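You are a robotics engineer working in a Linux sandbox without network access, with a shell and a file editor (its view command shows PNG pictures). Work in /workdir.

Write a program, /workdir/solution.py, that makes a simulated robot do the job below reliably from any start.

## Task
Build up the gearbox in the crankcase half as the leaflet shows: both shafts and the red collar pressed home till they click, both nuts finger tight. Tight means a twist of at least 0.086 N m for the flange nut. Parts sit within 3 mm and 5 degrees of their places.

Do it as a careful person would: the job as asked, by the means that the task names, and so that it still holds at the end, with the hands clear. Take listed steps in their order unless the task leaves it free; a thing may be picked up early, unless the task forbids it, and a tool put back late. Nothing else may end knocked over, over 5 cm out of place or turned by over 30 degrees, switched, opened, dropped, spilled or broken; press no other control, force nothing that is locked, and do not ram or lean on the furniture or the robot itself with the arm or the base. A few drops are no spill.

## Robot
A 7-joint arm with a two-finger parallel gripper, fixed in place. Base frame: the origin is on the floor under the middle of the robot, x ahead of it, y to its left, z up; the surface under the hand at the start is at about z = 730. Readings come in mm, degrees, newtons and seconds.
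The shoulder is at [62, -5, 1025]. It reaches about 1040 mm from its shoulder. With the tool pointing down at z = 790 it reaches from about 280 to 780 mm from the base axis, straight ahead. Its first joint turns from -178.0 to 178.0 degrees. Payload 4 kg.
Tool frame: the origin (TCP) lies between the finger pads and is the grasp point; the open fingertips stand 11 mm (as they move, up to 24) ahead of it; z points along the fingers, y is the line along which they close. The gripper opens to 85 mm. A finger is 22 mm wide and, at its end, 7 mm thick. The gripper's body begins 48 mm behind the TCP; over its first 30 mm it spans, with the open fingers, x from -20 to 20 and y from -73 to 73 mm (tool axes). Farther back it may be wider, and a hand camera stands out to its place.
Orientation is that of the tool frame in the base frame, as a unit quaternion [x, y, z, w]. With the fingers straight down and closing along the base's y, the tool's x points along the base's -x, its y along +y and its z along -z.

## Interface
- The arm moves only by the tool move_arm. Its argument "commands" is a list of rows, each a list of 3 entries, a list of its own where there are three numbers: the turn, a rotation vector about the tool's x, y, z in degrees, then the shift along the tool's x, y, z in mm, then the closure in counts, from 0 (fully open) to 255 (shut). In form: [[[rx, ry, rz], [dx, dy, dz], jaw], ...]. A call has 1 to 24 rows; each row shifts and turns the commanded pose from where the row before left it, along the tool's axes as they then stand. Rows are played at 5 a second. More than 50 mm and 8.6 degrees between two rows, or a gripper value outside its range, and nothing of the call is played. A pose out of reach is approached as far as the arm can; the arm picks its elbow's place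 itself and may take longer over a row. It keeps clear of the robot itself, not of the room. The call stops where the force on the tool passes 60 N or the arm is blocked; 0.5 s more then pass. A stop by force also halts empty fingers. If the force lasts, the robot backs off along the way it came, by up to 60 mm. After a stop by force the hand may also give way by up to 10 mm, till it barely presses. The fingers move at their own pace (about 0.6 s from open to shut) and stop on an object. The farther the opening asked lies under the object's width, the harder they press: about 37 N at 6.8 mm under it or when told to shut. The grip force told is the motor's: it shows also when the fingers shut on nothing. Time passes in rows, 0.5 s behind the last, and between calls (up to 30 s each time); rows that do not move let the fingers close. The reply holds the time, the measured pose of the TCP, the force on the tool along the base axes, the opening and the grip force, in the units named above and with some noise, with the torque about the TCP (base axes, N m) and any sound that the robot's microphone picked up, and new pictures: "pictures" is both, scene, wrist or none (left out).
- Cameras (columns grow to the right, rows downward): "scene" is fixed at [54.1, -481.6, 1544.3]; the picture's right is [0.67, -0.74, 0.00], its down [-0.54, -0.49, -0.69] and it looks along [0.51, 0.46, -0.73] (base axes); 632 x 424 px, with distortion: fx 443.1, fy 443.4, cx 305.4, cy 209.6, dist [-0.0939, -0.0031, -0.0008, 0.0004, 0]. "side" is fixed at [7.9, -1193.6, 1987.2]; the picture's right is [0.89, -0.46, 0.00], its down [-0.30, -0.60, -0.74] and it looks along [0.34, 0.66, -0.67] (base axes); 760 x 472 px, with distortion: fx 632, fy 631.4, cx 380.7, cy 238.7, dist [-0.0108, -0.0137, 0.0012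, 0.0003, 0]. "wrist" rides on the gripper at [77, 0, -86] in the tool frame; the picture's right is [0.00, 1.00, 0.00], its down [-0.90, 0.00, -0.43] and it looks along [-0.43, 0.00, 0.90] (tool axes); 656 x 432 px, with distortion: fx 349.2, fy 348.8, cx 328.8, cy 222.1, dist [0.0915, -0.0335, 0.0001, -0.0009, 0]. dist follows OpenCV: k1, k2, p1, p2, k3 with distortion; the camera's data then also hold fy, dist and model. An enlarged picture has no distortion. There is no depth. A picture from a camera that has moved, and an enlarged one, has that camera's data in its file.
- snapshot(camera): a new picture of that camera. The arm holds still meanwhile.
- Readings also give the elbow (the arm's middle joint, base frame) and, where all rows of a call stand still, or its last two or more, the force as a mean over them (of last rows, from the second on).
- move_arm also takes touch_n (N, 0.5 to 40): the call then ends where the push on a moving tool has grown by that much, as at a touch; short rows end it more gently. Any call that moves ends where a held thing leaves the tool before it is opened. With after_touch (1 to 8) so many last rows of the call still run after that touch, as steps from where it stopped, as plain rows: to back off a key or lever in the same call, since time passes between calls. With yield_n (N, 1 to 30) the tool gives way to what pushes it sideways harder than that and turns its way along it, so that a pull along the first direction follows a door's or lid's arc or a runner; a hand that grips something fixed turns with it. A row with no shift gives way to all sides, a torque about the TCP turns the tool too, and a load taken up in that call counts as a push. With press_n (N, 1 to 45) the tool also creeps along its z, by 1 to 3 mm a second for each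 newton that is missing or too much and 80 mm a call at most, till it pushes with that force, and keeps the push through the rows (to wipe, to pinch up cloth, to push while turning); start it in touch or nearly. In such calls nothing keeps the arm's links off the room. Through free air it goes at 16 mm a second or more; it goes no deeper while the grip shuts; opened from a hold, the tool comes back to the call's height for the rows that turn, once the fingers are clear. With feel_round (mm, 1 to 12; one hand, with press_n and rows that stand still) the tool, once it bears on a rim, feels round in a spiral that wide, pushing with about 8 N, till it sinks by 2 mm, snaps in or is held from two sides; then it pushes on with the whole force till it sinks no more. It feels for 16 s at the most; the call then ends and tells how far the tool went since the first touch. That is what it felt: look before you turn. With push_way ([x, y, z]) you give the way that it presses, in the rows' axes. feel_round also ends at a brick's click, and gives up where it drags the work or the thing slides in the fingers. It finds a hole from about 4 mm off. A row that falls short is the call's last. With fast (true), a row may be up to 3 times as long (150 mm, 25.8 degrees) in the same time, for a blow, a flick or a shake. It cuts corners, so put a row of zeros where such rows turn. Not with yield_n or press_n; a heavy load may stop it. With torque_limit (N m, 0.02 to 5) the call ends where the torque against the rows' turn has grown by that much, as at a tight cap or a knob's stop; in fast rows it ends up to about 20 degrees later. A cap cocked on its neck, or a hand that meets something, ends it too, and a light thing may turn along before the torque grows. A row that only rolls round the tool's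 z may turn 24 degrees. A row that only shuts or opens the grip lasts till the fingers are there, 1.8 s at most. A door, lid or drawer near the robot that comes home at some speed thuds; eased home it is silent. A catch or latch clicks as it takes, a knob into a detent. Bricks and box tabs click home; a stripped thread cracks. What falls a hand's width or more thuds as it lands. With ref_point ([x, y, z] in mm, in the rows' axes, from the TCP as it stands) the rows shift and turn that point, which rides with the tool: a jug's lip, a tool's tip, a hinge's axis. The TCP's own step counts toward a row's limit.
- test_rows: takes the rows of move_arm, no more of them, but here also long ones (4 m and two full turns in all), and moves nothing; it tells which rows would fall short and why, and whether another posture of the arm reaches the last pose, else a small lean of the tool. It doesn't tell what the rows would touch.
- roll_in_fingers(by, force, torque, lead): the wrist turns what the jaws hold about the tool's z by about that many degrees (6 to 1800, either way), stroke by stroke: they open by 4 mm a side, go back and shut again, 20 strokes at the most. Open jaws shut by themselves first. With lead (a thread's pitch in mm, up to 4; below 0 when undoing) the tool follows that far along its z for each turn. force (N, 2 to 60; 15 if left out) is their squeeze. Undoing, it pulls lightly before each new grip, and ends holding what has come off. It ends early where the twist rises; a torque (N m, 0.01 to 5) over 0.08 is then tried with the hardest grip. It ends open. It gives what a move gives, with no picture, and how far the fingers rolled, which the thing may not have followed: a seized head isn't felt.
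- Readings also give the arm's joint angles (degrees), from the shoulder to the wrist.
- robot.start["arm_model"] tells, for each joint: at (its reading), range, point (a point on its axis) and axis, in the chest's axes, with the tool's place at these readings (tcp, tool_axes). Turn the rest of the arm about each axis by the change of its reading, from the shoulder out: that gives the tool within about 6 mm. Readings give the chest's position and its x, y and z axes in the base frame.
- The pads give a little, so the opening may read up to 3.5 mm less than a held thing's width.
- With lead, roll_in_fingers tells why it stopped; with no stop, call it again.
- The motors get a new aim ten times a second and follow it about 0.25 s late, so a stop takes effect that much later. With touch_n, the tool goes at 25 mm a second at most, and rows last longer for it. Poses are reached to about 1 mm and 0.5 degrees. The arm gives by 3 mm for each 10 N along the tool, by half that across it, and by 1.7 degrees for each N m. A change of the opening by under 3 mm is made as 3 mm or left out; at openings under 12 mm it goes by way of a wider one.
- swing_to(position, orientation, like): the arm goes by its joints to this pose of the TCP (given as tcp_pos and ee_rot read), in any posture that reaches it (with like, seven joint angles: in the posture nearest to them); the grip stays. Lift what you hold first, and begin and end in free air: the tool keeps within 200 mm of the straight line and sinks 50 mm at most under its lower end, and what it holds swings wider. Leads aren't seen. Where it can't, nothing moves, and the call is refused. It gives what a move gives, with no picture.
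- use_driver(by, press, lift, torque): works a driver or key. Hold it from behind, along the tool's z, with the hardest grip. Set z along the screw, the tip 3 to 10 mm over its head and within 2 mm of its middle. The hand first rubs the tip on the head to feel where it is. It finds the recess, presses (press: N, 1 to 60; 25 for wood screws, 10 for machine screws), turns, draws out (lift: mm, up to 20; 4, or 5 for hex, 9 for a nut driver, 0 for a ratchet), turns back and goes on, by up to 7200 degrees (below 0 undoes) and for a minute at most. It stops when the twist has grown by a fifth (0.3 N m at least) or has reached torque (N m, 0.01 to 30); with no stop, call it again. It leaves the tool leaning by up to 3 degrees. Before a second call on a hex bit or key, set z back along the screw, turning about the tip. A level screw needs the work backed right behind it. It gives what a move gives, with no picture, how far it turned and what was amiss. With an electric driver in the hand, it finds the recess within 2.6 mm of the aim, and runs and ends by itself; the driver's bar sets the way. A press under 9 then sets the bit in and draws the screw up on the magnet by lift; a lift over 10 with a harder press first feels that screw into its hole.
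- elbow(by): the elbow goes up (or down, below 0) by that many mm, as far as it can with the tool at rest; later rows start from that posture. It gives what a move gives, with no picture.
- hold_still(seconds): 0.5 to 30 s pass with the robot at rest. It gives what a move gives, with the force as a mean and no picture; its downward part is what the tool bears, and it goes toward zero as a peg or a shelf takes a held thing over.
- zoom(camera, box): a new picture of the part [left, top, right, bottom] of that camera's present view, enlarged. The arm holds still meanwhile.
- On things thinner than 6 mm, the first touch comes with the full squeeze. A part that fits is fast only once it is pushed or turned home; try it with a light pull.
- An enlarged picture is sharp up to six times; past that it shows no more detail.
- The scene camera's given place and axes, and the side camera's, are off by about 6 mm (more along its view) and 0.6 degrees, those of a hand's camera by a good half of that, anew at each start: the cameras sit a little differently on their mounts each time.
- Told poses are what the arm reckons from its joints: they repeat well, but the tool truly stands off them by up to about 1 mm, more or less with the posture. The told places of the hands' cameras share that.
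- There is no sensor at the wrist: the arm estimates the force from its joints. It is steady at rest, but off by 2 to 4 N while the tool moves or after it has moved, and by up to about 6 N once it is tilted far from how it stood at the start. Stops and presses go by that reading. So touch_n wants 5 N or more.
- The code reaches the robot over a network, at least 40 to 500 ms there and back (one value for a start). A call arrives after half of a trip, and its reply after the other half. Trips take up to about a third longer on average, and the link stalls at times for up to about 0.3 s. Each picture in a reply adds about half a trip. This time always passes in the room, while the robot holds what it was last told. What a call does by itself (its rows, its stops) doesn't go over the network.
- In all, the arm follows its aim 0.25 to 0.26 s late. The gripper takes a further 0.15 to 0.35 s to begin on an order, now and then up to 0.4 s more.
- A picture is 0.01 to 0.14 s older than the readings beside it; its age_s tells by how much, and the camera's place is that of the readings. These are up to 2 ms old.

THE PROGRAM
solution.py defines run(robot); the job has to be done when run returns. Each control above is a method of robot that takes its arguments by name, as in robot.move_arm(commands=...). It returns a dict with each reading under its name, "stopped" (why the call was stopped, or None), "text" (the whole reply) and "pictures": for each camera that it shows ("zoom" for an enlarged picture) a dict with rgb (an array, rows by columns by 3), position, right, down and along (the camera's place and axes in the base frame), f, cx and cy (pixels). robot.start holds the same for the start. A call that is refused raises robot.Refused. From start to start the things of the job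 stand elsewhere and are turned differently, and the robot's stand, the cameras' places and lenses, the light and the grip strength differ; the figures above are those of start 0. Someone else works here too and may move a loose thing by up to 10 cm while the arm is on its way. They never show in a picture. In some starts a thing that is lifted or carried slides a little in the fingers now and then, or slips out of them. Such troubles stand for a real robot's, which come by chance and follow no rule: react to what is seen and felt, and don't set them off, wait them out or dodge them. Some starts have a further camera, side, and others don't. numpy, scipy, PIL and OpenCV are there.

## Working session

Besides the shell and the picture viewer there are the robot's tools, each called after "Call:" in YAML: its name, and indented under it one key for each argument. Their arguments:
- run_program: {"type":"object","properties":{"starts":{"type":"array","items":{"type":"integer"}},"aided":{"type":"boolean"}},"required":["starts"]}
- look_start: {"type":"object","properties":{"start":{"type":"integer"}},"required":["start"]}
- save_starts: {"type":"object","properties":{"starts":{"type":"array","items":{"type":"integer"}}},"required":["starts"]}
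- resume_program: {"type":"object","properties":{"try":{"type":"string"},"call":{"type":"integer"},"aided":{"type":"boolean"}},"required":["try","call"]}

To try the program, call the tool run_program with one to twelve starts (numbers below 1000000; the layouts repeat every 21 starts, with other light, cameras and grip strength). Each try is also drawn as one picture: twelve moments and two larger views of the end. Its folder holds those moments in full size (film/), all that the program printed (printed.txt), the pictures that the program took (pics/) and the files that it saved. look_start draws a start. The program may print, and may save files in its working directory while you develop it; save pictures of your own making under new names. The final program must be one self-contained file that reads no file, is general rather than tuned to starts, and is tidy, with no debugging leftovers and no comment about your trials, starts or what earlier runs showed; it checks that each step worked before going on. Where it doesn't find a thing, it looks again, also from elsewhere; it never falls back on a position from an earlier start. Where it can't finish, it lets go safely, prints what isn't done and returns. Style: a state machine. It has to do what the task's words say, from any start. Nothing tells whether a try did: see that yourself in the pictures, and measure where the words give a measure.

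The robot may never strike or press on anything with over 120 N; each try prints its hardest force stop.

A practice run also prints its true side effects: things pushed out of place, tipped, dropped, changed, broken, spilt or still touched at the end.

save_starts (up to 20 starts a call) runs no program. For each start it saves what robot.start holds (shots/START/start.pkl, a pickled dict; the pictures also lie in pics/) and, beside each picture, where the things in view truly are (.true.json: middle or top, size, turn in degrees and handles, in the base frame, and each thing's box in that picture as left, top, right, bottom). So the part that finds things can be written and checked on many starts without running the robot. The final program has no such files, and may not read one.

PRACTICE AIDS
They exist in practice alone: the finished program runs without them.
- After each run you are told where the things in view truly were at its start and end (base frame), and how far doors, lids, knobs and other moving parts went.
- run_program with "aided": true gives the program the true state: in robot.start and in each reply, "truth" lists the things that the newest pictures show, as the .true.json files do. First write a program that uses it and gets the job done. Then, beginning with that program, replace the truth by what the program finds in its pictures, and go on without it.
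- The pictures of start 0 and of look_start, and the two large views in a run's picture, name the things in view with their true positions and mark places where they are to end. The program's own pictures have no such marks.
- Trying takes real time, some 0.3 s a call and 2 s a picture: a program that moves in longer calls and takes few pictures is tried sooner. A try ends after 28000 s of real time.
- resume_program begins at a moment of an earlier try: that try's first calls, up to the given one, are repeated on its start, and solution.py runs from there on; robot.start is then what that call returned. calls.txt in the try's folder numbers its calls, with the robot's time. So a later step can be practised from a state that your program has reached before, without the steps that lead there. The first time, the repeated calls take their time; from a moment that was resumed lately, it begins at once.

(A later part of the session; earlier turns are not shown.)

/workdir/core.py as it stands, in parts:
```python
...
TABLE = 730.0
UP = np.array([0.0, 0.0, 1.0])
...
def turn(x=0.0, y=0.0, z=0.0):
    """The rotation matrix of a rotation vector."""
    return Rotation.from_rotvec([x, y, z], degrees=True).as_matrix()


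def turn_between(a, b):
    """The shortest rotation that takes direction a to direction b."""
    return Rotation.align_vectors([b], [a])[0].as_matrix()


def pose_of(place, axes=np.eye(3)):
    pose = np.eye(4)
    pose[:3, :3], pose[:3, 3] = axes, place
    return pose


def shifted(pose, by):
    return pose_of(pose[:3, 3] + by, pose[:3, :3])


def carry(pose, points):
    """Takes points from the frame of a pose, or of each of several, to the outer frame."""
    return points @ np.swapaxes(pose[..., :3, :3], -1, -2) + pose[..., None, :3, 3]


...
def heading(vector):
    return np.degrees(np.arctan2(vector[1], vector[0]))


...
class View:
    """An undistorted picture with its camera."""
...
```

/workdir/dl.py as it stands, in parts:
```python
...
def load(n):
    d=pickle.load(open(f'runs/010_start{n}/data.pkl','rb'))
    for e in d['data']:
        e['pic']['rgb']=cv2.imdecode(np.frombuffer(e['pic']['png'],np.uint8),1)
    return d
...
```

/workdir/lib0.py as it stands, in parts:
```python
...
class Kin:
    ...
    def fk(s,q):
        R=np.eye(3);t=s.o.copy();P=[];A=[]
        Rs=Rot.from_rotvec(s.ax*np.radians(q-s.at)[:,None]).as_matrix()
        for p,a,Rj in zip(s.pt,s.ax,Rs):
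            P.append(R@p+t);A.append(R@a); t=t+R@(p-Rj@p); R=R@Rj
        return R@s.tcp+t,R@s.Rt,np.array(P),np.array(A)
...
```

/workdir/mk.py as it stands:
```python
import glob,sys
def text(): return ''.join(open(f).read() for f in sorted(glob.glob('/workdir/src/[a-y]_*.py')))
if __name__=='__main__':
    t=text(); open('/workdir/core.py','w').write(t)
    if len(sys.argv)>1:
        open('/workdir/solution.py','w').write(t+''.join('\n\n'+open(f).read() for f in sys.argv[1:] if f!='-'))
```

```bash
cd /workdir; cat > src/e_arm.py <<'E'

# ---------------------------------------------------------------- the arm

SHOULDER = np.array([60.0, 0.0, 1025.0])
UPPER_ARM, FOREARM, WRIST_TO_TCP = 420.8, 314.3, 309.5
REACH = 723.0                   # from the shoulder to the wrist, a little short of full stretch
SAFE_HEIGHT = TABLE + 145       # above all that stands in the work area
PALM = 48.0                     # behind the TCP
PAD = 11.0                      # half a finger's width
CLEAR_PICTURE = [0, 0, 656, 270]  # the part of the hand camera's picture that open fingers leave free
SIGHT_ANGLE = 11.5              # between the tool's z and the middle of that part


class Slipped(Exception):
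    """The held part has left the fingers."""


class Blocked(Exception):
    """The arm did not get where it was sent."""


def fingertip(width):
    """How far the fingertips stand ahead of the TCP at an opening."""
    return float(np.interp(width, [18.5, 35, 60, 85], [24.2, 22.8, 18.9, 10.8]))


def hand_axes(bearing, pitch=0.0):
    """Fingers down, the camera's side towards the bearing, the fingers swung to that side by the pitch."""
    return turn(z=bearing) @ turn(y=-pitch) @ np.diag([1.0, -1.0, -1.0])


def box_points(xs, ys, zs, step=7.0):
    lines = [np.linspace(low, high, int(abs(high - low) // step) + 2) for low, high in (xs, ys, zs)]
    grid = np.stack(np.meshgrid(*lines, indexing="ij"), axis=-1)
    inner = np.zeros(grid.shape[:3], bool)
    inner[1:-1, 1:-1, 1:-1] = True
    return grid[~inner]


def hand_points(width):
    """Points on the fingers, their links, the gripper's body and the camera, in the tool frame."""
    tip, half = fingertip(width), width / 2
    side = np.vstack([box_points((-PAD, PAD), (half, half + 8), (tip, tip - 18)),
                      box_points((-14, 14), (half + 3, half + 17), (tip - 22, tip - 38)),
                      box_points((-14, 14), (half + 17, half + 32), (tip - 42, -PALM)),
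                      box_points((-20, 20), (20, max(half + 32, 64)), (-PALM, -PALM - 30), 10)])
    return np.vstack([side, side * [1, -1, 1], box_points((-65, 45), (-45, 45), (-78, -100), 12),
                      box_points((55, 100), (-30, 30), (-70, -95), 12)])


def azimuth(place):
    return heading(place - SHOULDER)


def strain(poses):
    """How near the arm comes to the end of its reach or of a wrist joint at each pose; over 1 is beyond."""
    arm = poses[:, :3, 3] - WRIST_TO_TCP * poses[:, :3, 2] - SHOULDER
    span = np.linalg.norm(arm, axis=1)
    at_wrist = np.arccos(np.clip((FOREARM ** 2 + span ** 2 - UPPER_ARM ** 2) / (2 * FOREARM * span), -1, 1))
    dip = at_wrist - np.arcsin(arm[:, 2] / span)
    forearm = Rotation.from_euler("ZY", np.column_stack([np.arctan2(arm[:, 1], arm[:, 0]), dip + np.pi / 2]))
    hand = forearm.inv() * Rotation.from_matrix(poses[:, :3, :3] @ turn(z=180))
    twist, bend, roll = hand.as_euler("ZYZ", degrees=True).T
    return np.max([1 + (span - REACH) / 100, abs(twist) / 100, abs(bend - 66) / 46, abs(roll) / 150], axis=0)


def within_reach(pose):
    """The pose, leaned outward about the TCP as far as the arm needs to reach it."""
    place = pose[:3, 3]
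    across = turn(z=azimuth(place))[:, 1]
    for lean in range(60):
        axes = turn(*(-lean * across)) @ pose[:3, :3]
        if np.linalg.norm(place - WRIST_TO_TCP * axes[:, 2] - SHOULDER) <= REACH + 2:
            break
    return pose_of(place, axes)


def round_the_base(pose):
    """A pose as azimuth, distance, height, bearing and lean, in which a swing round the base is smooth."""
    place = pose[:3, 3]
    axes = turn(z=-azimuth(place)) @ pose[:3, :3]
    lean = turn_between(-UP, axes[:, 2])
    return np.array([azimuth(place), np.linalg.norm((place - SHOULDER)[:2]), place[2],
                     heading(lean.T @ axes[:, 0]), *Rotation.from_matrix(lean).as_rotvec(degrees=True)[:2]])


def from_round_the_base(values):
    angle, distance, z, bearing, *lean = values
    place = SHOULDER * [1, 1, 0] + turn(z=angle) @ [distance, 0, z]
    return pose_of(place, turn(z=angle) @ turn(*lean) @ hand_axes(bearing))


def step_between(start, end):
    """The turn, about the start's axes, and the shift, along the base's, from one pose to another."""
    return Rotation.from_matrix(start[:3, :3].T @ end[:3, :3]).as_rotvec(degrees=True), end[:3, 3] - start[:3, 3]


def told_camera(picture):
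    axes = np.column_stack([picture["right"], picture["down"], picture["along"]])
    return pose_of(picture["position"], Rotation.from_matrix(axes).as_matrix())


class Arm:
    """Moves the hand and takes its pictures."""

    def __init__(self, robot):
        self.robot = robot
        self.jaw = 0
        self.load = None                # points on the held part, in the tool frame
        self.held_width = 0.0
        self.table_shade = None
        self.read(robot.start)
        self.wide = robot.start["pictures"]["wrist"]
        self.mount = np.linalg.inv(self.pose) @ told_camera(self.wide)
        self.mount_error = np.eye(4)    # from the told camera to the true one
        self.frame_shift = np.zeros(3)  # from the camera's told places to the frame of the TCP's readings

    def read(self, reply):
        self.pose = pose_of(reply["tcp_pos"], Rotation.from_quat(reply["ee_rot"]).as_matrix())
        self.width = reply["gripper_width"]
        if self.load is not None and self.width < self.held_width - 4:
            self.load = None
            raise Slipped
        return reply

    def play(self, poses, rest=0, **options):
        """Moves through the poses, then stands for some rows. Gives the last reply."""
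        rows, at = [], self.pose
        for pose in poses:
            turned, shift = step_between(at, pose)
            count = int(max(np.linalg.norm(shift) / 49, np.linalg.norm(turned) / 8.5)) + 1
            for index in range(count):
                axes = at[:3, :3] @ turn(*(turned * index / count))
                rows.append([(turned / count).tolist(), (axes.T @ shift / count).tolist(), self.jaw])
            at = pose
        rows += [[[0, 0, 0], [0, 0, 0], self.jaw]] * rest
        for first in range(0, len(rows), 24):
            reply = self.read(self.robot.move_arm(commands=rows[first:first + 24], **options))
            if reply["stopped"]:
                break
        return reply

    def line(self, goal, step=45, **options):
        turned, shift = step_between(self.pose, goal)
        count = int(np.linalg.norm(shift) / step) + 1
        return self.play([pose_of(self.pose[:3, 3] + shift * part, self.pose[:3, :3] @ turn(*(turned * part)))
                          for part in np.arange(1, count + 1) / count], **options)

    def off(self, goal):
        """How far the hand is from a pose, a degree counting as two millimetres."""
        turned, shift = step_between(self.pose, goal)
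        return max(np.linalg.norm(shift), 2 * np.linalg.norm(turned))

    def above(self, pose):
        """The pose raised till the hand and its load clear everything."""
        points = hand_points(self.width) if self.load is None else np.vstack([hand_points(self.width), self.load])
        return shifted(pose, UP * max(SAFE_HEIGHT - carry(pose, points)[:, 2].min(), 0))

    def rise(self):
        top = self.above(self.pose)
        height = top[2, 3] - self.pose[2, 3]
        if height > 3:
            lifts = [lift for lift in (6, 20, 45, 85, 125) if lift < height] + [height]
            self.play([within_reach(shifted(self.pose, UP * lift)) for lift in lifts])
            if top[2, 3] - self.pose[2, 3] > 10:
                raise Blocked

    def travel(self, goal):
        """Goes up, then round the base to a pose, or to the safe height over it."""
        self.rise()
        goal = within_reach(self.above(goal))
        for _ in range(2):
            start, end = round_the_base(self.pose), round_the_base(goal)
            change = end - start
            way = np.linalg.norm([np.radians(change[0]) * max(start[1], end[1]), *change[1:3]])
            count = int(max(way / 45, np.linalg.norm([change[0] + change[3], *change[4:]]) / 8)) + 1
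            self.play([within_reach(self.above(from_round_the_base(start + change * part)))
                       for part in np.arange(1, count + 1) / count], rest=1)
            if self.off(goal) < 5:
                return
        raise Blocked

    def open(self, width):
        self.load = None
        self.jaw = int(round(np.interp(width, [0, 17.9, 34.7, 52.1, 68.9, 85], [255, 200, 150, 100, 50, 0])))
        self.play([], rest=1)

    def shut(self):
        self.jaw = 255
        self.play([], rest=1)

    def picture(self, box=CLEAR_PICTURE):
        return self.robot.zoom(camera="wrist", box=[int(round(edge)) for edge in box])["pictures"]["zoom"]

    def close_up(self, place, radius):
        """An enlarged picture of a ball round a place."""
        x, y, z, _ = np.linalg.solve(self.pose @ self.mount @ self.mount_error, [*place, 1])
        rows, columns = self.wide["rgb"].shape[:2]
        half = np.clip(self.wide["f"] * radius * np.linalg.norm([x, y, z]) / z ** 2, 36, rows / 2)
        u = np.clip(self.wide["cx"] + self.wide["f"] * x / z, 1.5 * half, columns - 1.5 * half)
        v = np.clip(self.wide["cy"] + self.wide["f"] * y / z, half, rows - half)
        return self.picture([u - 1.5 * half, v - half, u + 1.5 * half, v + half])

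    def view(self, picture):
        lens = np.array([[picture["f"], 0, picture["cx"]], [0, picture["f"], picture["cy"]], [0, 0, 1]])
        pose = shifted(told_camera(picture), self.frame_shift) @ self.mount_error
        return View(picture["rgb"], lens, pose, self.table_shade)

    def look(self, place, distance, bearing=0.0, pitch=0.0):
        """Brings the camera to a distance from a place. The bearing counts from the place's azimuth."""
        for lean in range(0, 60, 2):
            axes = turn(z=azimuth(place)) @ turn(y=-lean) @ hand_axes(bearing, pitch)
            sight = axes @ turn(y=-SIGHT_ANGLE)[:, 2]
            pose = self.above(pose_of(place - distance * sight - axes @ self.mount[:3, 3], axes))
            if strain(pose[None])[0] < 1:
                break
        self.travel(pose)

E
cat > dev_pack.py <<'E'
import pickle, time
def pack(pic):
    d=dict(pic); d['png']=cv2.imencode('.png',d.pop('rgb'))[1].tobytes(); return d
E
cat > x_survey.py <<'E'
def run(robot):
    arm=Arm(robot); data=[]; T=robot.start['truth']
    for x,y in ((440,330),(440,-20),(440,-370),(750,-370),(750,-20),(750,330)):
        P=np.array([x,y,TABLE]); arm.look(P,430,-azimuth(P),SIGHT_ANGLE)
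        r=robot.snapshot(camera='wrist')
        for t in r['truth']:
            if not any(np.allclose(t['centre'],u['centre'],atol=2) for u in T): T=T+[t]
        pics=[arm.picture(b) for b in ([0,0,656,270],[40,0,350,270],[306,0,616,270])]
        data.append(dict(tag='survey',pics=[pack(p) for p in pics],wide=pack(r['pictures']['wrist']),pose=arm.pose))
    print(r['time_s'],r['joint angles'],[p['rgb'].shape for p in pics])
    case=[t for t in T if 'crank' in t['name']][0]; c=np.array(case['centre'][:2]+[756.])
    for b,d,p in ((90,330,0),(90,220,-8),(0,220,20),(-90,220,-8),(-90,330,0)):
        arm.look(c,d,b,p); data.append(dict(tag='calib',pics=[pack(arm.close_up(c,r)) for r in (45,80)],pose=arm.pose))
    pickle.dump(dict(data=data,T=T,start={k:v for k,v in robot.start.items() if k!='pictures'},wrist=pack(robot.start['pictures']['wrist'])),open('data.pkl','wb'))
E
python3 mk.py dev_pack.py x_survey.py; python3 - <<'E'
from core import *
from lib0 import Kin
import pickle
np.set_printoptions(suppress=True,precision=1,linewidth=200)
K=Kin(pickle.load(open('shots/0/start.pkl','rb')))
for q in ([10,40,0,80,20,60,30],[-20,30,0,90,-30,70,-100],[0,10,0,100,0,100,0],[0,70,0,20,0,60,140]):
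    t,R,_,_=K.fk(np.array(q,float)); poses=pose_of(t,R)[None]
    arm = poses[:, :3, 3] - WRIST_TO_TCP * poses[:, :3, 2] - SHOULDER
    span = np.linalg.norm(arm, axis=1)
    at_wrist = np.arccos(np.clip((FOREARM ** 2 + span ** 2 - UPPER_ARM ** 2) / (2 * FOREARM * span), -1, 1))
    dip = at_wrist - np.arcsin(arm[:, 2] / span)
    forearm = Rotation.from_euler("ZY", np.column_stack([np.arctan2(arm[:, 1], arm[:, 0]), dip + np.pi / 2]))
    hand = forearm.inv() * Rotation.from_matrix(poses[:, :3, :3] @ turn(z=180))
    print(q,hand.as_euler("ZYZ", degrees=True),strain(poses),round_the_base(poses[0]),abs(from_round_the_base(round_the_base(poses[0]))-poses[0]).max())
print(len(hand_points(30)))
E
```

```text
[10, 40, 0, 80, 20, 60, 30] [[-20.   60.  -29.9]] [0.2] [  0.7 558.  894.2  49.4 -16.8  -4.3] 1.3877787807814457e-16
[-20, 30, 0, 90, -30, 70, -100] [[ 30.   69.9 100.1]] [0.7] [  -1.9  471.8  961.  -131.1   28.8   -2.4] 1.1368683772161603e-13
[0, 10, 0, 100, 0, 100, 0] [[ 0.1 99.9  0.2]] [0.7] [   0.3  213.7 1063.5   -0.3    0.2   30. ] 4.440892098500626e-16
[0, 70, 0, 20, 0, 60, 140] [[  -0.    60.  -139.9]] [1.] [  0.1 864.5 900.5 139.9  -0.  -30. ] 1.1368683772161603e-13
1100
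```

```bash
cd /workdir; ls; ls src runs my | head -150; wc -l src/*.py; cat mk.py; cat src/a_head.py
```

```text
core.py
dev_pack.py
dl.py
lib0.py
lib1.py
lib2.py
meas.py
meas2.py
meas3.py
mk.py
mont.py
my
pics
rect.py
runs
shots
solution.py
src
start0
t1.py
t2.py
t3.py
t4.py
t5.py
t6.py
t7.py
t8.py
t9.py
tl.py
tomo.py
x_survey.py
my:
a.png
b.png
c.png
cal.png
cal0.npy
cals.pkl
caser.png
cols.pkl
cols.png
geo.png
hov.png
looks.png
ov.png
ov2.png
rectA.png
rectB.png
sv1.png
tomo.png

runs:
002_start0
003_start0
004_start0
005_start0
006_start0
007_start0
008_start0
009_start0
010_start1
010_start10
010_start11
010_start12
010_start2
010_start3
010_start4
010_start5
010_start6
010_start7
010_start8
010_start9

src:
a_head.py
b_shapes.py
c_parts.py
d_vision.py
e_arm.py
   70 src/a_head.py
  167 src/b_shapes.py
   57 src/c_parts.py
  194 src/d_vision.py
  218 src/e_arm.py
  706 total
import glob,sys
def text(): return ''.join(open(f).read() for f in sorted(glob.glob('/workdir/src/[a-y]_*.py')))
if __name__=='__main__':
    t=text(); open('/workdir/core.py','w').write(t)
    if len(sys.argv)>1:
        open('/workdir/solution.py','w').write(t+''.join('\n\n'+open(f).read() for f in sys.argv[1:] if f!='-'))
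"""Builds up the gearbox in the crankcase half, as a state machine guided by the hand camera.

Lengths are in mm, angles in degrees, forces in N. A pose is a 4 x 4 matrix. A part's frame has
its origin in the middle of its underside and its z along its bore.
"""
from dataclasses import dataclass, field
from functools import cached_property

import cv2
import numpy as np
from scipy import ndimage
from scipy.optimize import least_squares
from scipy.spatial.transform import Rotation

TABLE = 730.0
UP = np.array([0.0, 0.0, 1.0])


# ---------------------------------------------------------------- geometry

def turn(x=0.0, y=0.0, z=0.0):
    """The rotation matrix of a rotation vector."""
    return Rotation.from_rotvec([x, y, z], degrees=True).as_matrix()


def turn_between(a, b):
    """The shortest rotation that takes direction a to direction b."""
    return Rotation.align_vectors([b], [a])[0].as_matrix()


def pose_of(place, axes=np.eye(3)):
    pose = np.eye(4)
    pose[:3, :3], pose[:3, 3] = axes, place
    return pose


def shifted(pose, by):
    return pose_of(pose[:3, 3] + by, pose[:3, :3])


def carry(pose, points):
    """Takes points from the frame of a pose, or of each of several, to the outer frame."""
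    return points @ np.swapaxes(pose[..., :3, :3], -1, -2) + pose[..., None, :3, 3]


def unit(vectors):
    return vectors / (np.linalg.norm(vectors, axis=-1, keepdims=True) + 1e-12)


def angle_between(a, b):
    return np.degrees(np.arccos(np.clip(unit(a) @ unit(b), -1, 1)))


def heading(vector):
    return np.degrees(np.arctan2(vector[1], vector[0]))


def at_height(points, z):
    return np.column_stack([points, np.full(len(points), z)])


def square_grid(half, step):
    line = np.arange(-(half // step), half // step + 1) * step
    return np.stack(np.meshgrid(line, line), -1).reshape(-1, 2)


def ramp(value, zero, one):
    """Goes linearly from 0 to 1 as the value goes from the one limit to the other."""
    return np.clip((value - zero) / (one - zero), 0, 1)
```

```bash
cd /workdir; cat src/b_shapes.py src/c_parts.py
```

```text
# ---------------------------------------------------------------- shapes

@dataclass
class Circle:
    radius: float
    chamfer: float = 0.0
    centre: tuple = (0.0, 0.0)

    def distance(self, xy):
        return np.hypot(xy[..., 0] - self.centre[0], xy[..., 1] - self.centre[1]) - self.radius

    def trace(self, step):
        """Points along the contour and their outward normals."""
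        angles = np.linspace(0, 2 * np.pi, max(int(6.3 * self.radius / step), 12), endpoint=False)
        normals = np.column_stack([np.cos(angles), np.sin(angles)])
        return self.centre + self.radius * normals, normals


class Polygon:
    """A convex contour with both mirror symmetries, given by its corners in the first quadrant."""
    chamfer = 0.0

    def __init__(self, *corners):
        quarter = np.array(corners, float)
        half = np.vstack([quarter, quarter[::-1] * [-1, 1]])
        ring = np.vstack([half, -half])
        sides = np.roll(ring, -1, axis=0) - ring
        real = np.linalg.norm(sides, axis=1) > 0
        self.corners, self.sides = ring[real], sides[real]
        self.normals = unit(self.sides[:, ::-1] * [1, -1])

    def distance(self, xy):
        return (xy @ self.normals.T - np.sum(self.corners * self.normals, axis=1)).max(axis=-1)

    def trace(self, step):
        counts = np.maximum(np.linalg.norm(self.sides, axis=1) // step, 2).astype(int)
        points = [corner + np.outer((np.arange(count) + 0.5) / count, side)
                  for corner, side, count in zip(self.corners, self.sides, counts)]
        return np.vstack(points), np.repeat(self.normals, counts, axis=0)


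@dataclass
class Solid:
    """An upright prism of one colour, with holes through it."""
    colour: str
    bottom: float
    top: float
    outline: object
    holes: list = field(default_factory=list)

    def contours(self):
        return [(self.outline, 1)] + [(hole, -1) for hole in self.holes]

    def depth(self, points):
        """How far points lie inside the solid; below zero for those outside."""
        from_end = np.minimum(points[..., 2] - self.bottom, self.top - points[..., 2])
        depth = from_end
        for contour, sign in self.contours():
            from_wall = -sign * contour.distance(points[..., :2])
            depth = np.minimum(depth, np.minimum(from_wall, from_wall + from_end - contour.chamfer))
        return depth

    def edges(self, step):
        """Rows of a point on an edge and the edge's direction there."""
        rows = []
        for contour, sign in self.contours():
            points, normals = contour.trace(step)
            along = at_height(normals[:, ::-1] * [-1, 1], 0)
            cut = contour.chamfer
            for z, inward in ((self.top, -1), (self.bottom, 1)):
                rows.append(np.hstack([at_height(points, z + inward * cut), along]))
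                if cut:
                    rows.append(np.hstack([at_height(points - sign * cut * normals, z), along]))
        return np.vstack(rows)

    def surface(self, step):
        """Rows of a point on the solid's ends or outer wall and the normal there."""
        rim, normals = self.outline.trace(step)
        grid = rim.mean(axis=0) + square_grid(np.ptp(rim, axis=0).max() / 2, step)
        grid = grid[self.depth(at_height(grid, (self.bottom + self.top) / 2)) > 0.5]
        rows = [np.hstack([at_height(grid, z), np.tile(sign * UP, (len(grid), 1))])
                for z, sign in ((self.top, 1), (self.bottom, -1))]
        rows += [np.hstack([at_height(rim, z), at_height(normals, 0)])
                 for z in np.arange(self.bottom + 1, self.top - 0.5, 2 * step)]
        return np.vstack(rows)


class Shape:
    """The model of a thing: solids whose edges and colours show, and teeth that only take up room."""

    def __init__(self, *solids, teeth=(), step=1.0):
        self.solids, self.bulk, self.step = solids, (*solids, *teeth), step
        self.height = max(solid.top for solid in solids)
        self.centre = UP * self.height / 2
        self.body = np.vstack([solid.surface(step)[:, :3] for solid in self.bulk])
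        self.radius = np.linalg.norm(self.body[:, :2], axis=1).max()

    def depth(self, points):
        return np.max([solid.depth(points) for solid in self.solids], axis=0)

    @cached_property
    def edges(self):
        rows = np.unique(np.vstack([solid.edges(self.step) for solid in self.solids]).round(3), axis=0)
        return rows[self.depth(rows[:, :3]) < 0.05]

    @cached_property
    def surfaces(self):
        rows = {}
        for solid in self.solids:
            rows.setdefault(solid.colour, []).append(solid.surface(self.step))
        return {colour: np.vstack(parts) for colour, parts in rows.items()}

    def flanks(self, eye):
        """The straight outlines that round walls show to an eye, as rows like the edges."""
        rows = [np.empty((0, 6))]
        for solid in self.solids:
            wall = solid.outline
            if isinstance(wall, Circle) and solid.top - solid.bottom > 7:
                towards = eye[:2] - wall.centre
                if np.linalg.norm(towards) > 2 * wall.radius:
                    spread = np.degrees(np.arccos(wall.radius / np.linalg.norm(towards)))
                    levels = np.arange(solid.bottom + 1, solid.top - 1, self.step)
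                    for side in (-spread, spread):
                        xy = wall.centre + wall.radius * turn(z=heading(towards) + side)[:2, 0]
                        rows.append([[*xy, level, *UP] for level in levels])
        return np.vstack(rows)

    def in_sight(self, points, eye):
        """Which points the thing itself does not hide from an eye given in its frame."""
        reach = np.geomspace(0.5, 2 * max(self.height, self.radius), 14)
        probes = points[:, None] + unit(eye - points)[:, None] * reach[:, None]
        return self.depth(probes).max(axis=1) < 0.04

    def surround(self, eye, count):
        """Points that an eye sees 3 mm outside the thing's outline."""
        body = thinned(self.body, 3000)
        depth_axes = turn_between(UP, eye - self.centre)
        seen = (body - eye) @ depth_axes
        flat = seen[:, :2] / -seen[:, 2:]
        points = []
        for direction in Circle(count).trace(6.3)[1]:
            points.append(body[np.argmax(flat @ direction)] + 3 * depth_axes[:, :2] @ direction)
        return np.array(points)


def thinned(rows, most):
    return rows[np.random.default_rng(0).permutation(len(rows))[:most]]


class Aspect:
    """What an eye, given in a shape's frame, sees of the shape."""

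    def __init__(self, shape, eye, most, in_frame=None):
        def visible(rows, most):
            rows = thinned(rows[in_frame(rows[:, :3])] if in_frame else rows, 4 * most)
            return rows[shape.in_sight(rows[:, :3], eye)][:most]

        self.edges = visible(np.vstack([shape.edges, shape.flanks(eye)]), most)
        self.surround = shape.surround(eye, 16)
        self.patches = {}
        for colour, rows in shape.surfaces.items():
            facing = np.sum(unit(eye - rows[:, :3]) * rows[:, 3:], axis=1) > 0.6
            points = visible(rows[facing], max(most // 6, 16))[:, :3]
            if len(points) > 4:
                self.patches[colour] = points


def ring(colour, bore, radius, height):
    return Shape(Solid(colour, 0, height, Circle(radius, 1), [Circle(bore, 1)]))


def gear(steel, colour, bore, hub, band, root, tip):
    solids = [Solid(steel, 0, 12, Circle(hub, 1), [Circle(bore, 1)]),
              Solid(colour, 0.9, 11.1, Circle(band), [Circle(hub)])]
    if root > band + 1:
        solids.append(Solid(steel, 1, 11, Circle(root), [Circle(band)]))
    return Shape(*solids, teeth=[Solid(steel, 1, 11, Circle(tip), [Circle(root)])], step=1.3)


def shaft(steel, radius, shoulder, length, x=0.0, z=0.0):
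    return [Solid(steel, z, z + length, Circle(radius, 1.2, (x, 0))),
            Solid(steel, z + 10, z + 16, Circle(shoulder, 0.5, (x, 0)), [Circle(radius, 0, (x, 0))])]


def bearing(x, bottom, top, *radii):
    bore, inner, outer, rim = (Circle(radius, 0, (x, 0)) for radius in radii)
    return [Solid("grey", bottom, top, inner, [bore]), Solid("red", bottom, top, outer, [inner]),
            Solid("grey", bottom, top, rim, [outer])]


def crankcase():
    hollow = Polygon((101.6, 35.8), (65.8, 60))
    solids = [Solid("grey", 0, 30.2, Polygon((107.6, 39.6), (68, 65.9)), [hollow]), Solid("grey", 0, 8, hollow)]
    solids += bearing(-21, 8, 25.9, 6.2, 9.3, 13.6, 20.4) + bearing(21, 8, 25.9, 7.6, 10.4, 14, 20.4)
    solids += [Solid("grey", 0, 30.2, Circle(6.6, 0, corner)) for corner in Polygon((101.5, 37), (65.6, 60.8)).corners]
    for x in (-83, 83):
        solids += [Solid("grey", 8, 36, Circle(10.8, 0, (x, 0))), Solid("grey", 36, 114, Circle(4, 1, (x, 0)))]
    return Shape(*solids, step=2)


def bridge():
    holes = [Circle(radius, 0, (x, 0)) for radius, x in ((4.6, -83), (13.6, -21), (17.6, 21), (4.6, 83))]
    return Shape(Solid("grey", 0, 10, Polygon((97, 12.8), (45, 23)), holes),
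                 *bearing(-21, 0, 10, 6.35, 8.6, 12, 13.6), *bearing(21, 0, 10, 7.85, 10.9, 15.3, 17.6), step=1.5)


SH = dict(
    rb=gear("grey", "red", 6.35, 8.85, 11.3, 11.5, 15.5),
    yb=gear("grey", "yellow", 6.35, 11.85, 14.35, 14.5, 18.5),
    gb=gear("grey", "green", 6.35, 14.35, 17.25, 17.5, 21.5),
    bb=gear("grey", "blue", 6.35, 14.35, 18.85, 21.45, 25.5),
    rd=gear("dark", "red", 7.85, 15.85, 20.35, 25.45, 29.5),
    yd=gear("dark", "yellow", 7.85, 15.85, 20.35, 22.45, 26.5),
    gd=gear("dark", "green", 7.85, 15.85, 19.3, 19.5, 23.5),
    bd=gear("dark", "blue", 7.85, 12.8, 15.3, 15.5, 19.5),
    small=ring("bronze", 6.35, 9.5, 10), large=ring("bronze", 7.85, 13, 10),
    tube=ring("grey", 4.5, 10.5, 55), seal=ring("dark", 7.85, 15, 8), collar=ring("red", 7.85, 12.5, 10),
    sprocket=Shape(Solid("brass", 0, 10, Circle(13.9, 1), [Circle(7.85, 1)]), Solid("brass", 1.5, 8.5, Circle(22.1), [Circle(13.9)]), teeth=[Solid("brass", 1.5, 8.5, Circle(29), [Circle(22.1)])], step=1.3),
    nut=Shape(Solid("bronze", 0, 2.7, Circle(8.5, 0.8), [Circle(4.3)]), Solid("bronze", 2.7, 12, Polygon((7.5, 0), (3.75, 6.5)), [Circle(4.3)]), step=.7),
    case=crankcase(), bridge=bridge(),
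    dshaft=Shape(*shaft("dark", 7.5, 11.5, 114)), bshaft=Shape(*shaft("grey", 6, 10, 88)),
    block=Shape(Solid("wood", 0, 22, Polygon((60, 25))), *shaft("dark", 7.5, 11.5, 114, 32, 12), *shaft("grey", 6, 10, 88, -32, 12), step=1.5),
)
```

```bash
cd /workdir; cat src/d_vision.py
```

```text
# ---------------------------------------------------------------- pictures

# Each colour is a line, with a width, in the plane of log(red / green) and log(blue / green),
# both taken against the table's colour so that the light's cast drops out.
COLOURS = {
    "table": ((0.0, 0.0), (-0.01, 0.0), 0.06),
    "grey": ((0.15, 0.12), (0.21, -0.02), 0.06),
    "dark": ((0.14, 0.16), (0.2, 0.05), 0.09),
    "red": ((0.6, -0.02), (1.15, 0.0), 0.18),
    "yellow": ((0.23, -0.35), (0.3, -0.95), 0.08),
    "bronze": ((0.34, -0.3), (0.55, -1.0), 0.09),
    "brass": ((0.22, -0.16), (0.25, -0.25), 0.06),
    "green": ((-0.12, -0.15), (-0.3, -0.36), 0.08),
    "blue": ((0.02, 0.33), (-0.17, 0.52), 0.1),
    "wood": ((0.33, -0.15), (0.42, -0.27), 0.08),
}


def shades(rgb):
    """Log(red / green), log(blue / green) and log(green) of colours."""
    red, green, blue = np.moveaxis(np.log(rgb.astype(np.float32) + 6), -1, 0)
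    return np.stack([red - green, blue - green, green], axis=-1)


def sample(image, u, v):
    return cv2.remap(image, np.atleast_2d(u), np.atleast_2d(v), cv2.INTER_LINEAR)


class View:
    """An undistorted picture with its camera."""

    def __init__(self, rgb, lens, pose, table_shade):
        self.rgb, self.lens, self.pose, self.table_shade = rgb, lens, pose, table_shade
        self.eye = pose[:3, 3]
        self.matrix = lens @ np.linalg.inv(pose)[:3]
        self._maps = {}

    def project(self, points, pose=np.eye(4)):
        """Pixel columns and rows of points given in a pose's frame, or in each of several."""
        matrix = (self.matrix @ pose).astype(np.float32)
        u, v, depth = np.moveaxis(matrix[..., :3] @ points.T.astype(np.float32) + matrix[..., 3:], -2, 0)
        return u / np.maximum(depth, 1), v / np.maximum(depth, 1)

    def shows(self, points, pose=np.eye(4)):
        u, v = self.project(points, pose)
        return (u > 1) & (v > 1) & (u < self.rgb.shape[1] - 2) & (v < self.rgb.shape[0] - 2)

    def pixels_per_mm(self, place):
        return self.lens[0, 0] / np.linalg.norm(place - self.eye)

    def match(self, colour):
        """How well each pixel has the colour, from 0 to 1."""
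        if colour not in self._maps:
            shade = shades(cv2.GaussianBlur(self.rgb, (0, 0), 0.6)) - self.table_shade
            start, end, width = (np.array(value, np.float32) for value in COLOURS[colour])
            offset, line = shade[..., :2] - start, end - start
            along = np.clip(offset @ line / (line @ line), 0, 1)
            match = ramp(np.linalg.norm(offset - along[..., None] * line, axis=-1), 2 * width, width)
            if colour == "dark":
                match *= ramp(shade[..., 2], 0.1, -0.2)
            elif colour in ("grey", "table"):
                match *= ramp(shade[..., 2], -1.0, -0.7) if colour == "table" else ramp(shade[..., 2], -0.6, -0.3)
            self._maps[colour] = match.astype(np.float32)
        return self._maps[colour]

    def gradients(self, blur):
        """The structure tensor of the colours, evened out so that faint edges count too."""
        blur = round(max(float(blur), 0.7), 1)
        if blur not in self._maps:
            smooth = cv2.GaussianBlur(np.sqrt(self.rgb.astype(np.float32)), (0, 0), blur)
            gx, gy = (cv2.Sobel(smooth, -1, *order) * (blur / 8) for order in ((1, 0), (0, 1)))
            tensor = np.dstack([np.sum(a * b, axis=2) for a, b in ((gx, gx), (gx, gy), (gy, gy))])
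            level = cv2.GaussianBlur(tensor[..., 0] + tensor[..., 2], (0, 0), 4 * blur)
            self._maps[blur] = tensor / (level + 0.01)[..., None]
        return self._maps[blur]

    def aspect(self, shape, pose, most=400):
        eye = np.linalg.solve(pose, [*self.eye, 1])[:3]
        return Aspect(shape, eye, most, lambda points: self.shows(points, pose))

    def edge_score(self, aspect, poses, blur):
        """The mean strength of the picture's edges along the aspect's, at each pose."""
        if len(aspect.edges) < 20:
            return np.zeros(len(poses))
        u, v = self.project(aspect.edges[:, :3], poses)
        du, dv = np.subtract(self.project(aspect.edges[:, :3] + aspect.edges[:, 3:], poses), (u, v))
        tensor = sample(self.gradients(blur), u, v)
        across = tensor[..., 0] * dv * dv - 2 * tensor[..., 1] * du * dv + tensor[..., 2] * du * du
        return np.sqrt(np.maximum(across, 0) / (du * du + dv * dv + 1e-9)).mean(axis=1)

    def share(self, colour, points, poses):
        return sample(self.match(colour), *self.project(points, poses)).mean(axis=1)

    def colour_score(self, aspect, poses):
        """How well the picture has all the aspect's colours in their places, at each pose."""
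        shares = [self.share(colour, points, poses) for colour, points in aspect.patches.items()]
        return np.prod(shares, axis=0) ** (1 / len(shares)) if shares else np.zeros(len(poses))


@dataclass
class Match:
    """A pose of a shape, and how well the pictures' edges and colours bear it out."""
    pose: np.ndarray
    edges: float
    colours: float

    @property
    def score(self):
        return self.edges + self.colours


def varied(pose, centre, changes):
    """The pose shifted by, and turned about a point of the thing by, each row of changes."""
    poses = np.tile(np.eye(4), (len(changes), 1, 1))
    poses[:, :3, :3] = Rotation.from_rotvec(changes[:, 3:], degrees=True).as_matrix() @ pose[:3, :3]
    poses[:, :3, 3] = carry(pose, centre) + changes[:, :3] - poses[:, :3, :3] @ centre
    return poses


def maximise(score, spread, rounds=14, count=120):
    """A cross-entropy search round zero. Gives the best change found."""
    random = np.random.default_rng(0)
    free = np.flatnonzero(spread)
    best, root = np.zeros(len(free)), np.diag(np.array(spread, float)[free])
    changes = np.zeros((count, len(spread)))
    for _ in range(rounds):
        tries = best + random.standard_normal((count, len(free))) @ root.T
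        tries[0] = best
        changes[:, free] = tries
        elite = tries[np.argsort(-score(changes))[:count // 8]]
        steps = elite - best
        root = np.linalg.cholesky(0.8 * steps.T @ steps / len(steps) + 0.2 * root @ root.T)
        best = elite.mean(axis=0)
    changes[0, free] = best
    return changes[0]


def fit(shape, pose, views, spread, blurs=(0.5, 0.15)):
    """Refines a pose, from coarse to fine.

    The spread tells how far it may be off along and about the base's x, y and z.
    """
    spread = np.array(spread, float)
    for blur in blurs:
        seen = [(view, view.aspect(shape, pose), blur * view.pixels_per_mm(pose[:3, 3])) for view in views]

        def scores(changes):
            poses = varied(pose, shape.centre, changes)
            return np.mean([(view.edge_score(aspect, poses, pixels), view.colour_score(aspect, poses))
                            for view, aspect, pixels in seen], axis=0)

        change = maximise(lambda changes: [1, 0.5] @ scores(changes), spread)[None]
        edges, colours = scores(change)[:, 0]
        pose, spread = varied(pose, shape.centre, change)[0], spread / 3
    return Match(pose, edges, colours)


def search(shape, rests, places, views, count, on_table=True):
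    """Tries a shape at all places in each of its resting poses, seen as from above.

    Gives the best few poses that lie apart.
    """
    found = []
    pixels = [view.pixels_per_mm(view.eye * [1, 1, 0] + TABLE * UP) for view in views]
    aspects = {}
    for rest in rests:
        up = tuple(rest[2, :3].round(3))
        if up not in aspects:
            aspects[up] = Aspect(shape, shape.centre + 400 * rest[2, :3], 48)
        aspect = aspects[up]
        poses = np.tile(rest, (len(places), 1, 1))
        poses[:, :3, 3] += places - (rest[:3, :3] @ shape.centre) * [1, 1, 0]
        totals, seen = np.zeros((2, len(places)))
        for view, scale in zip(views, pixels):
            inside = np.flatnonzero(view.shows(aspect.surround[::4], poses).all(axis=1))
            seen[inside] += 1
            for chunk in np.array_split(inside, len(inside) // 10000 + 1) if len(inside) else ():
                score = view.colour_score(aspect, poses[chunk])
                if on_table:
                    score = score * (0.3 + 0.7 * view.share("table", aspect.surround, poses[chunk]))
                good = chunk[score > 0.15]
                if len(good):
                    totals[good] += score[score > 0.15] * (0.5 + view.edge_score(aspect, poses[good], scale))
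        totals /= np.maximum(seen, 1)
        found += [(totals[index], poses[index]) for index in np.argsort(-totals)[:60 * count] if totals[index] > 0]
    best = []
    for _, pose in sorted(found, key=lambda entry: -entry[0]):
        if all(np.linalg.norm(carry(pose, shape.centre) - carry(other, shape.centre)) > 8 for other in best):
            best.append(pose)
            if len(best) == count:
                break
    return best
```

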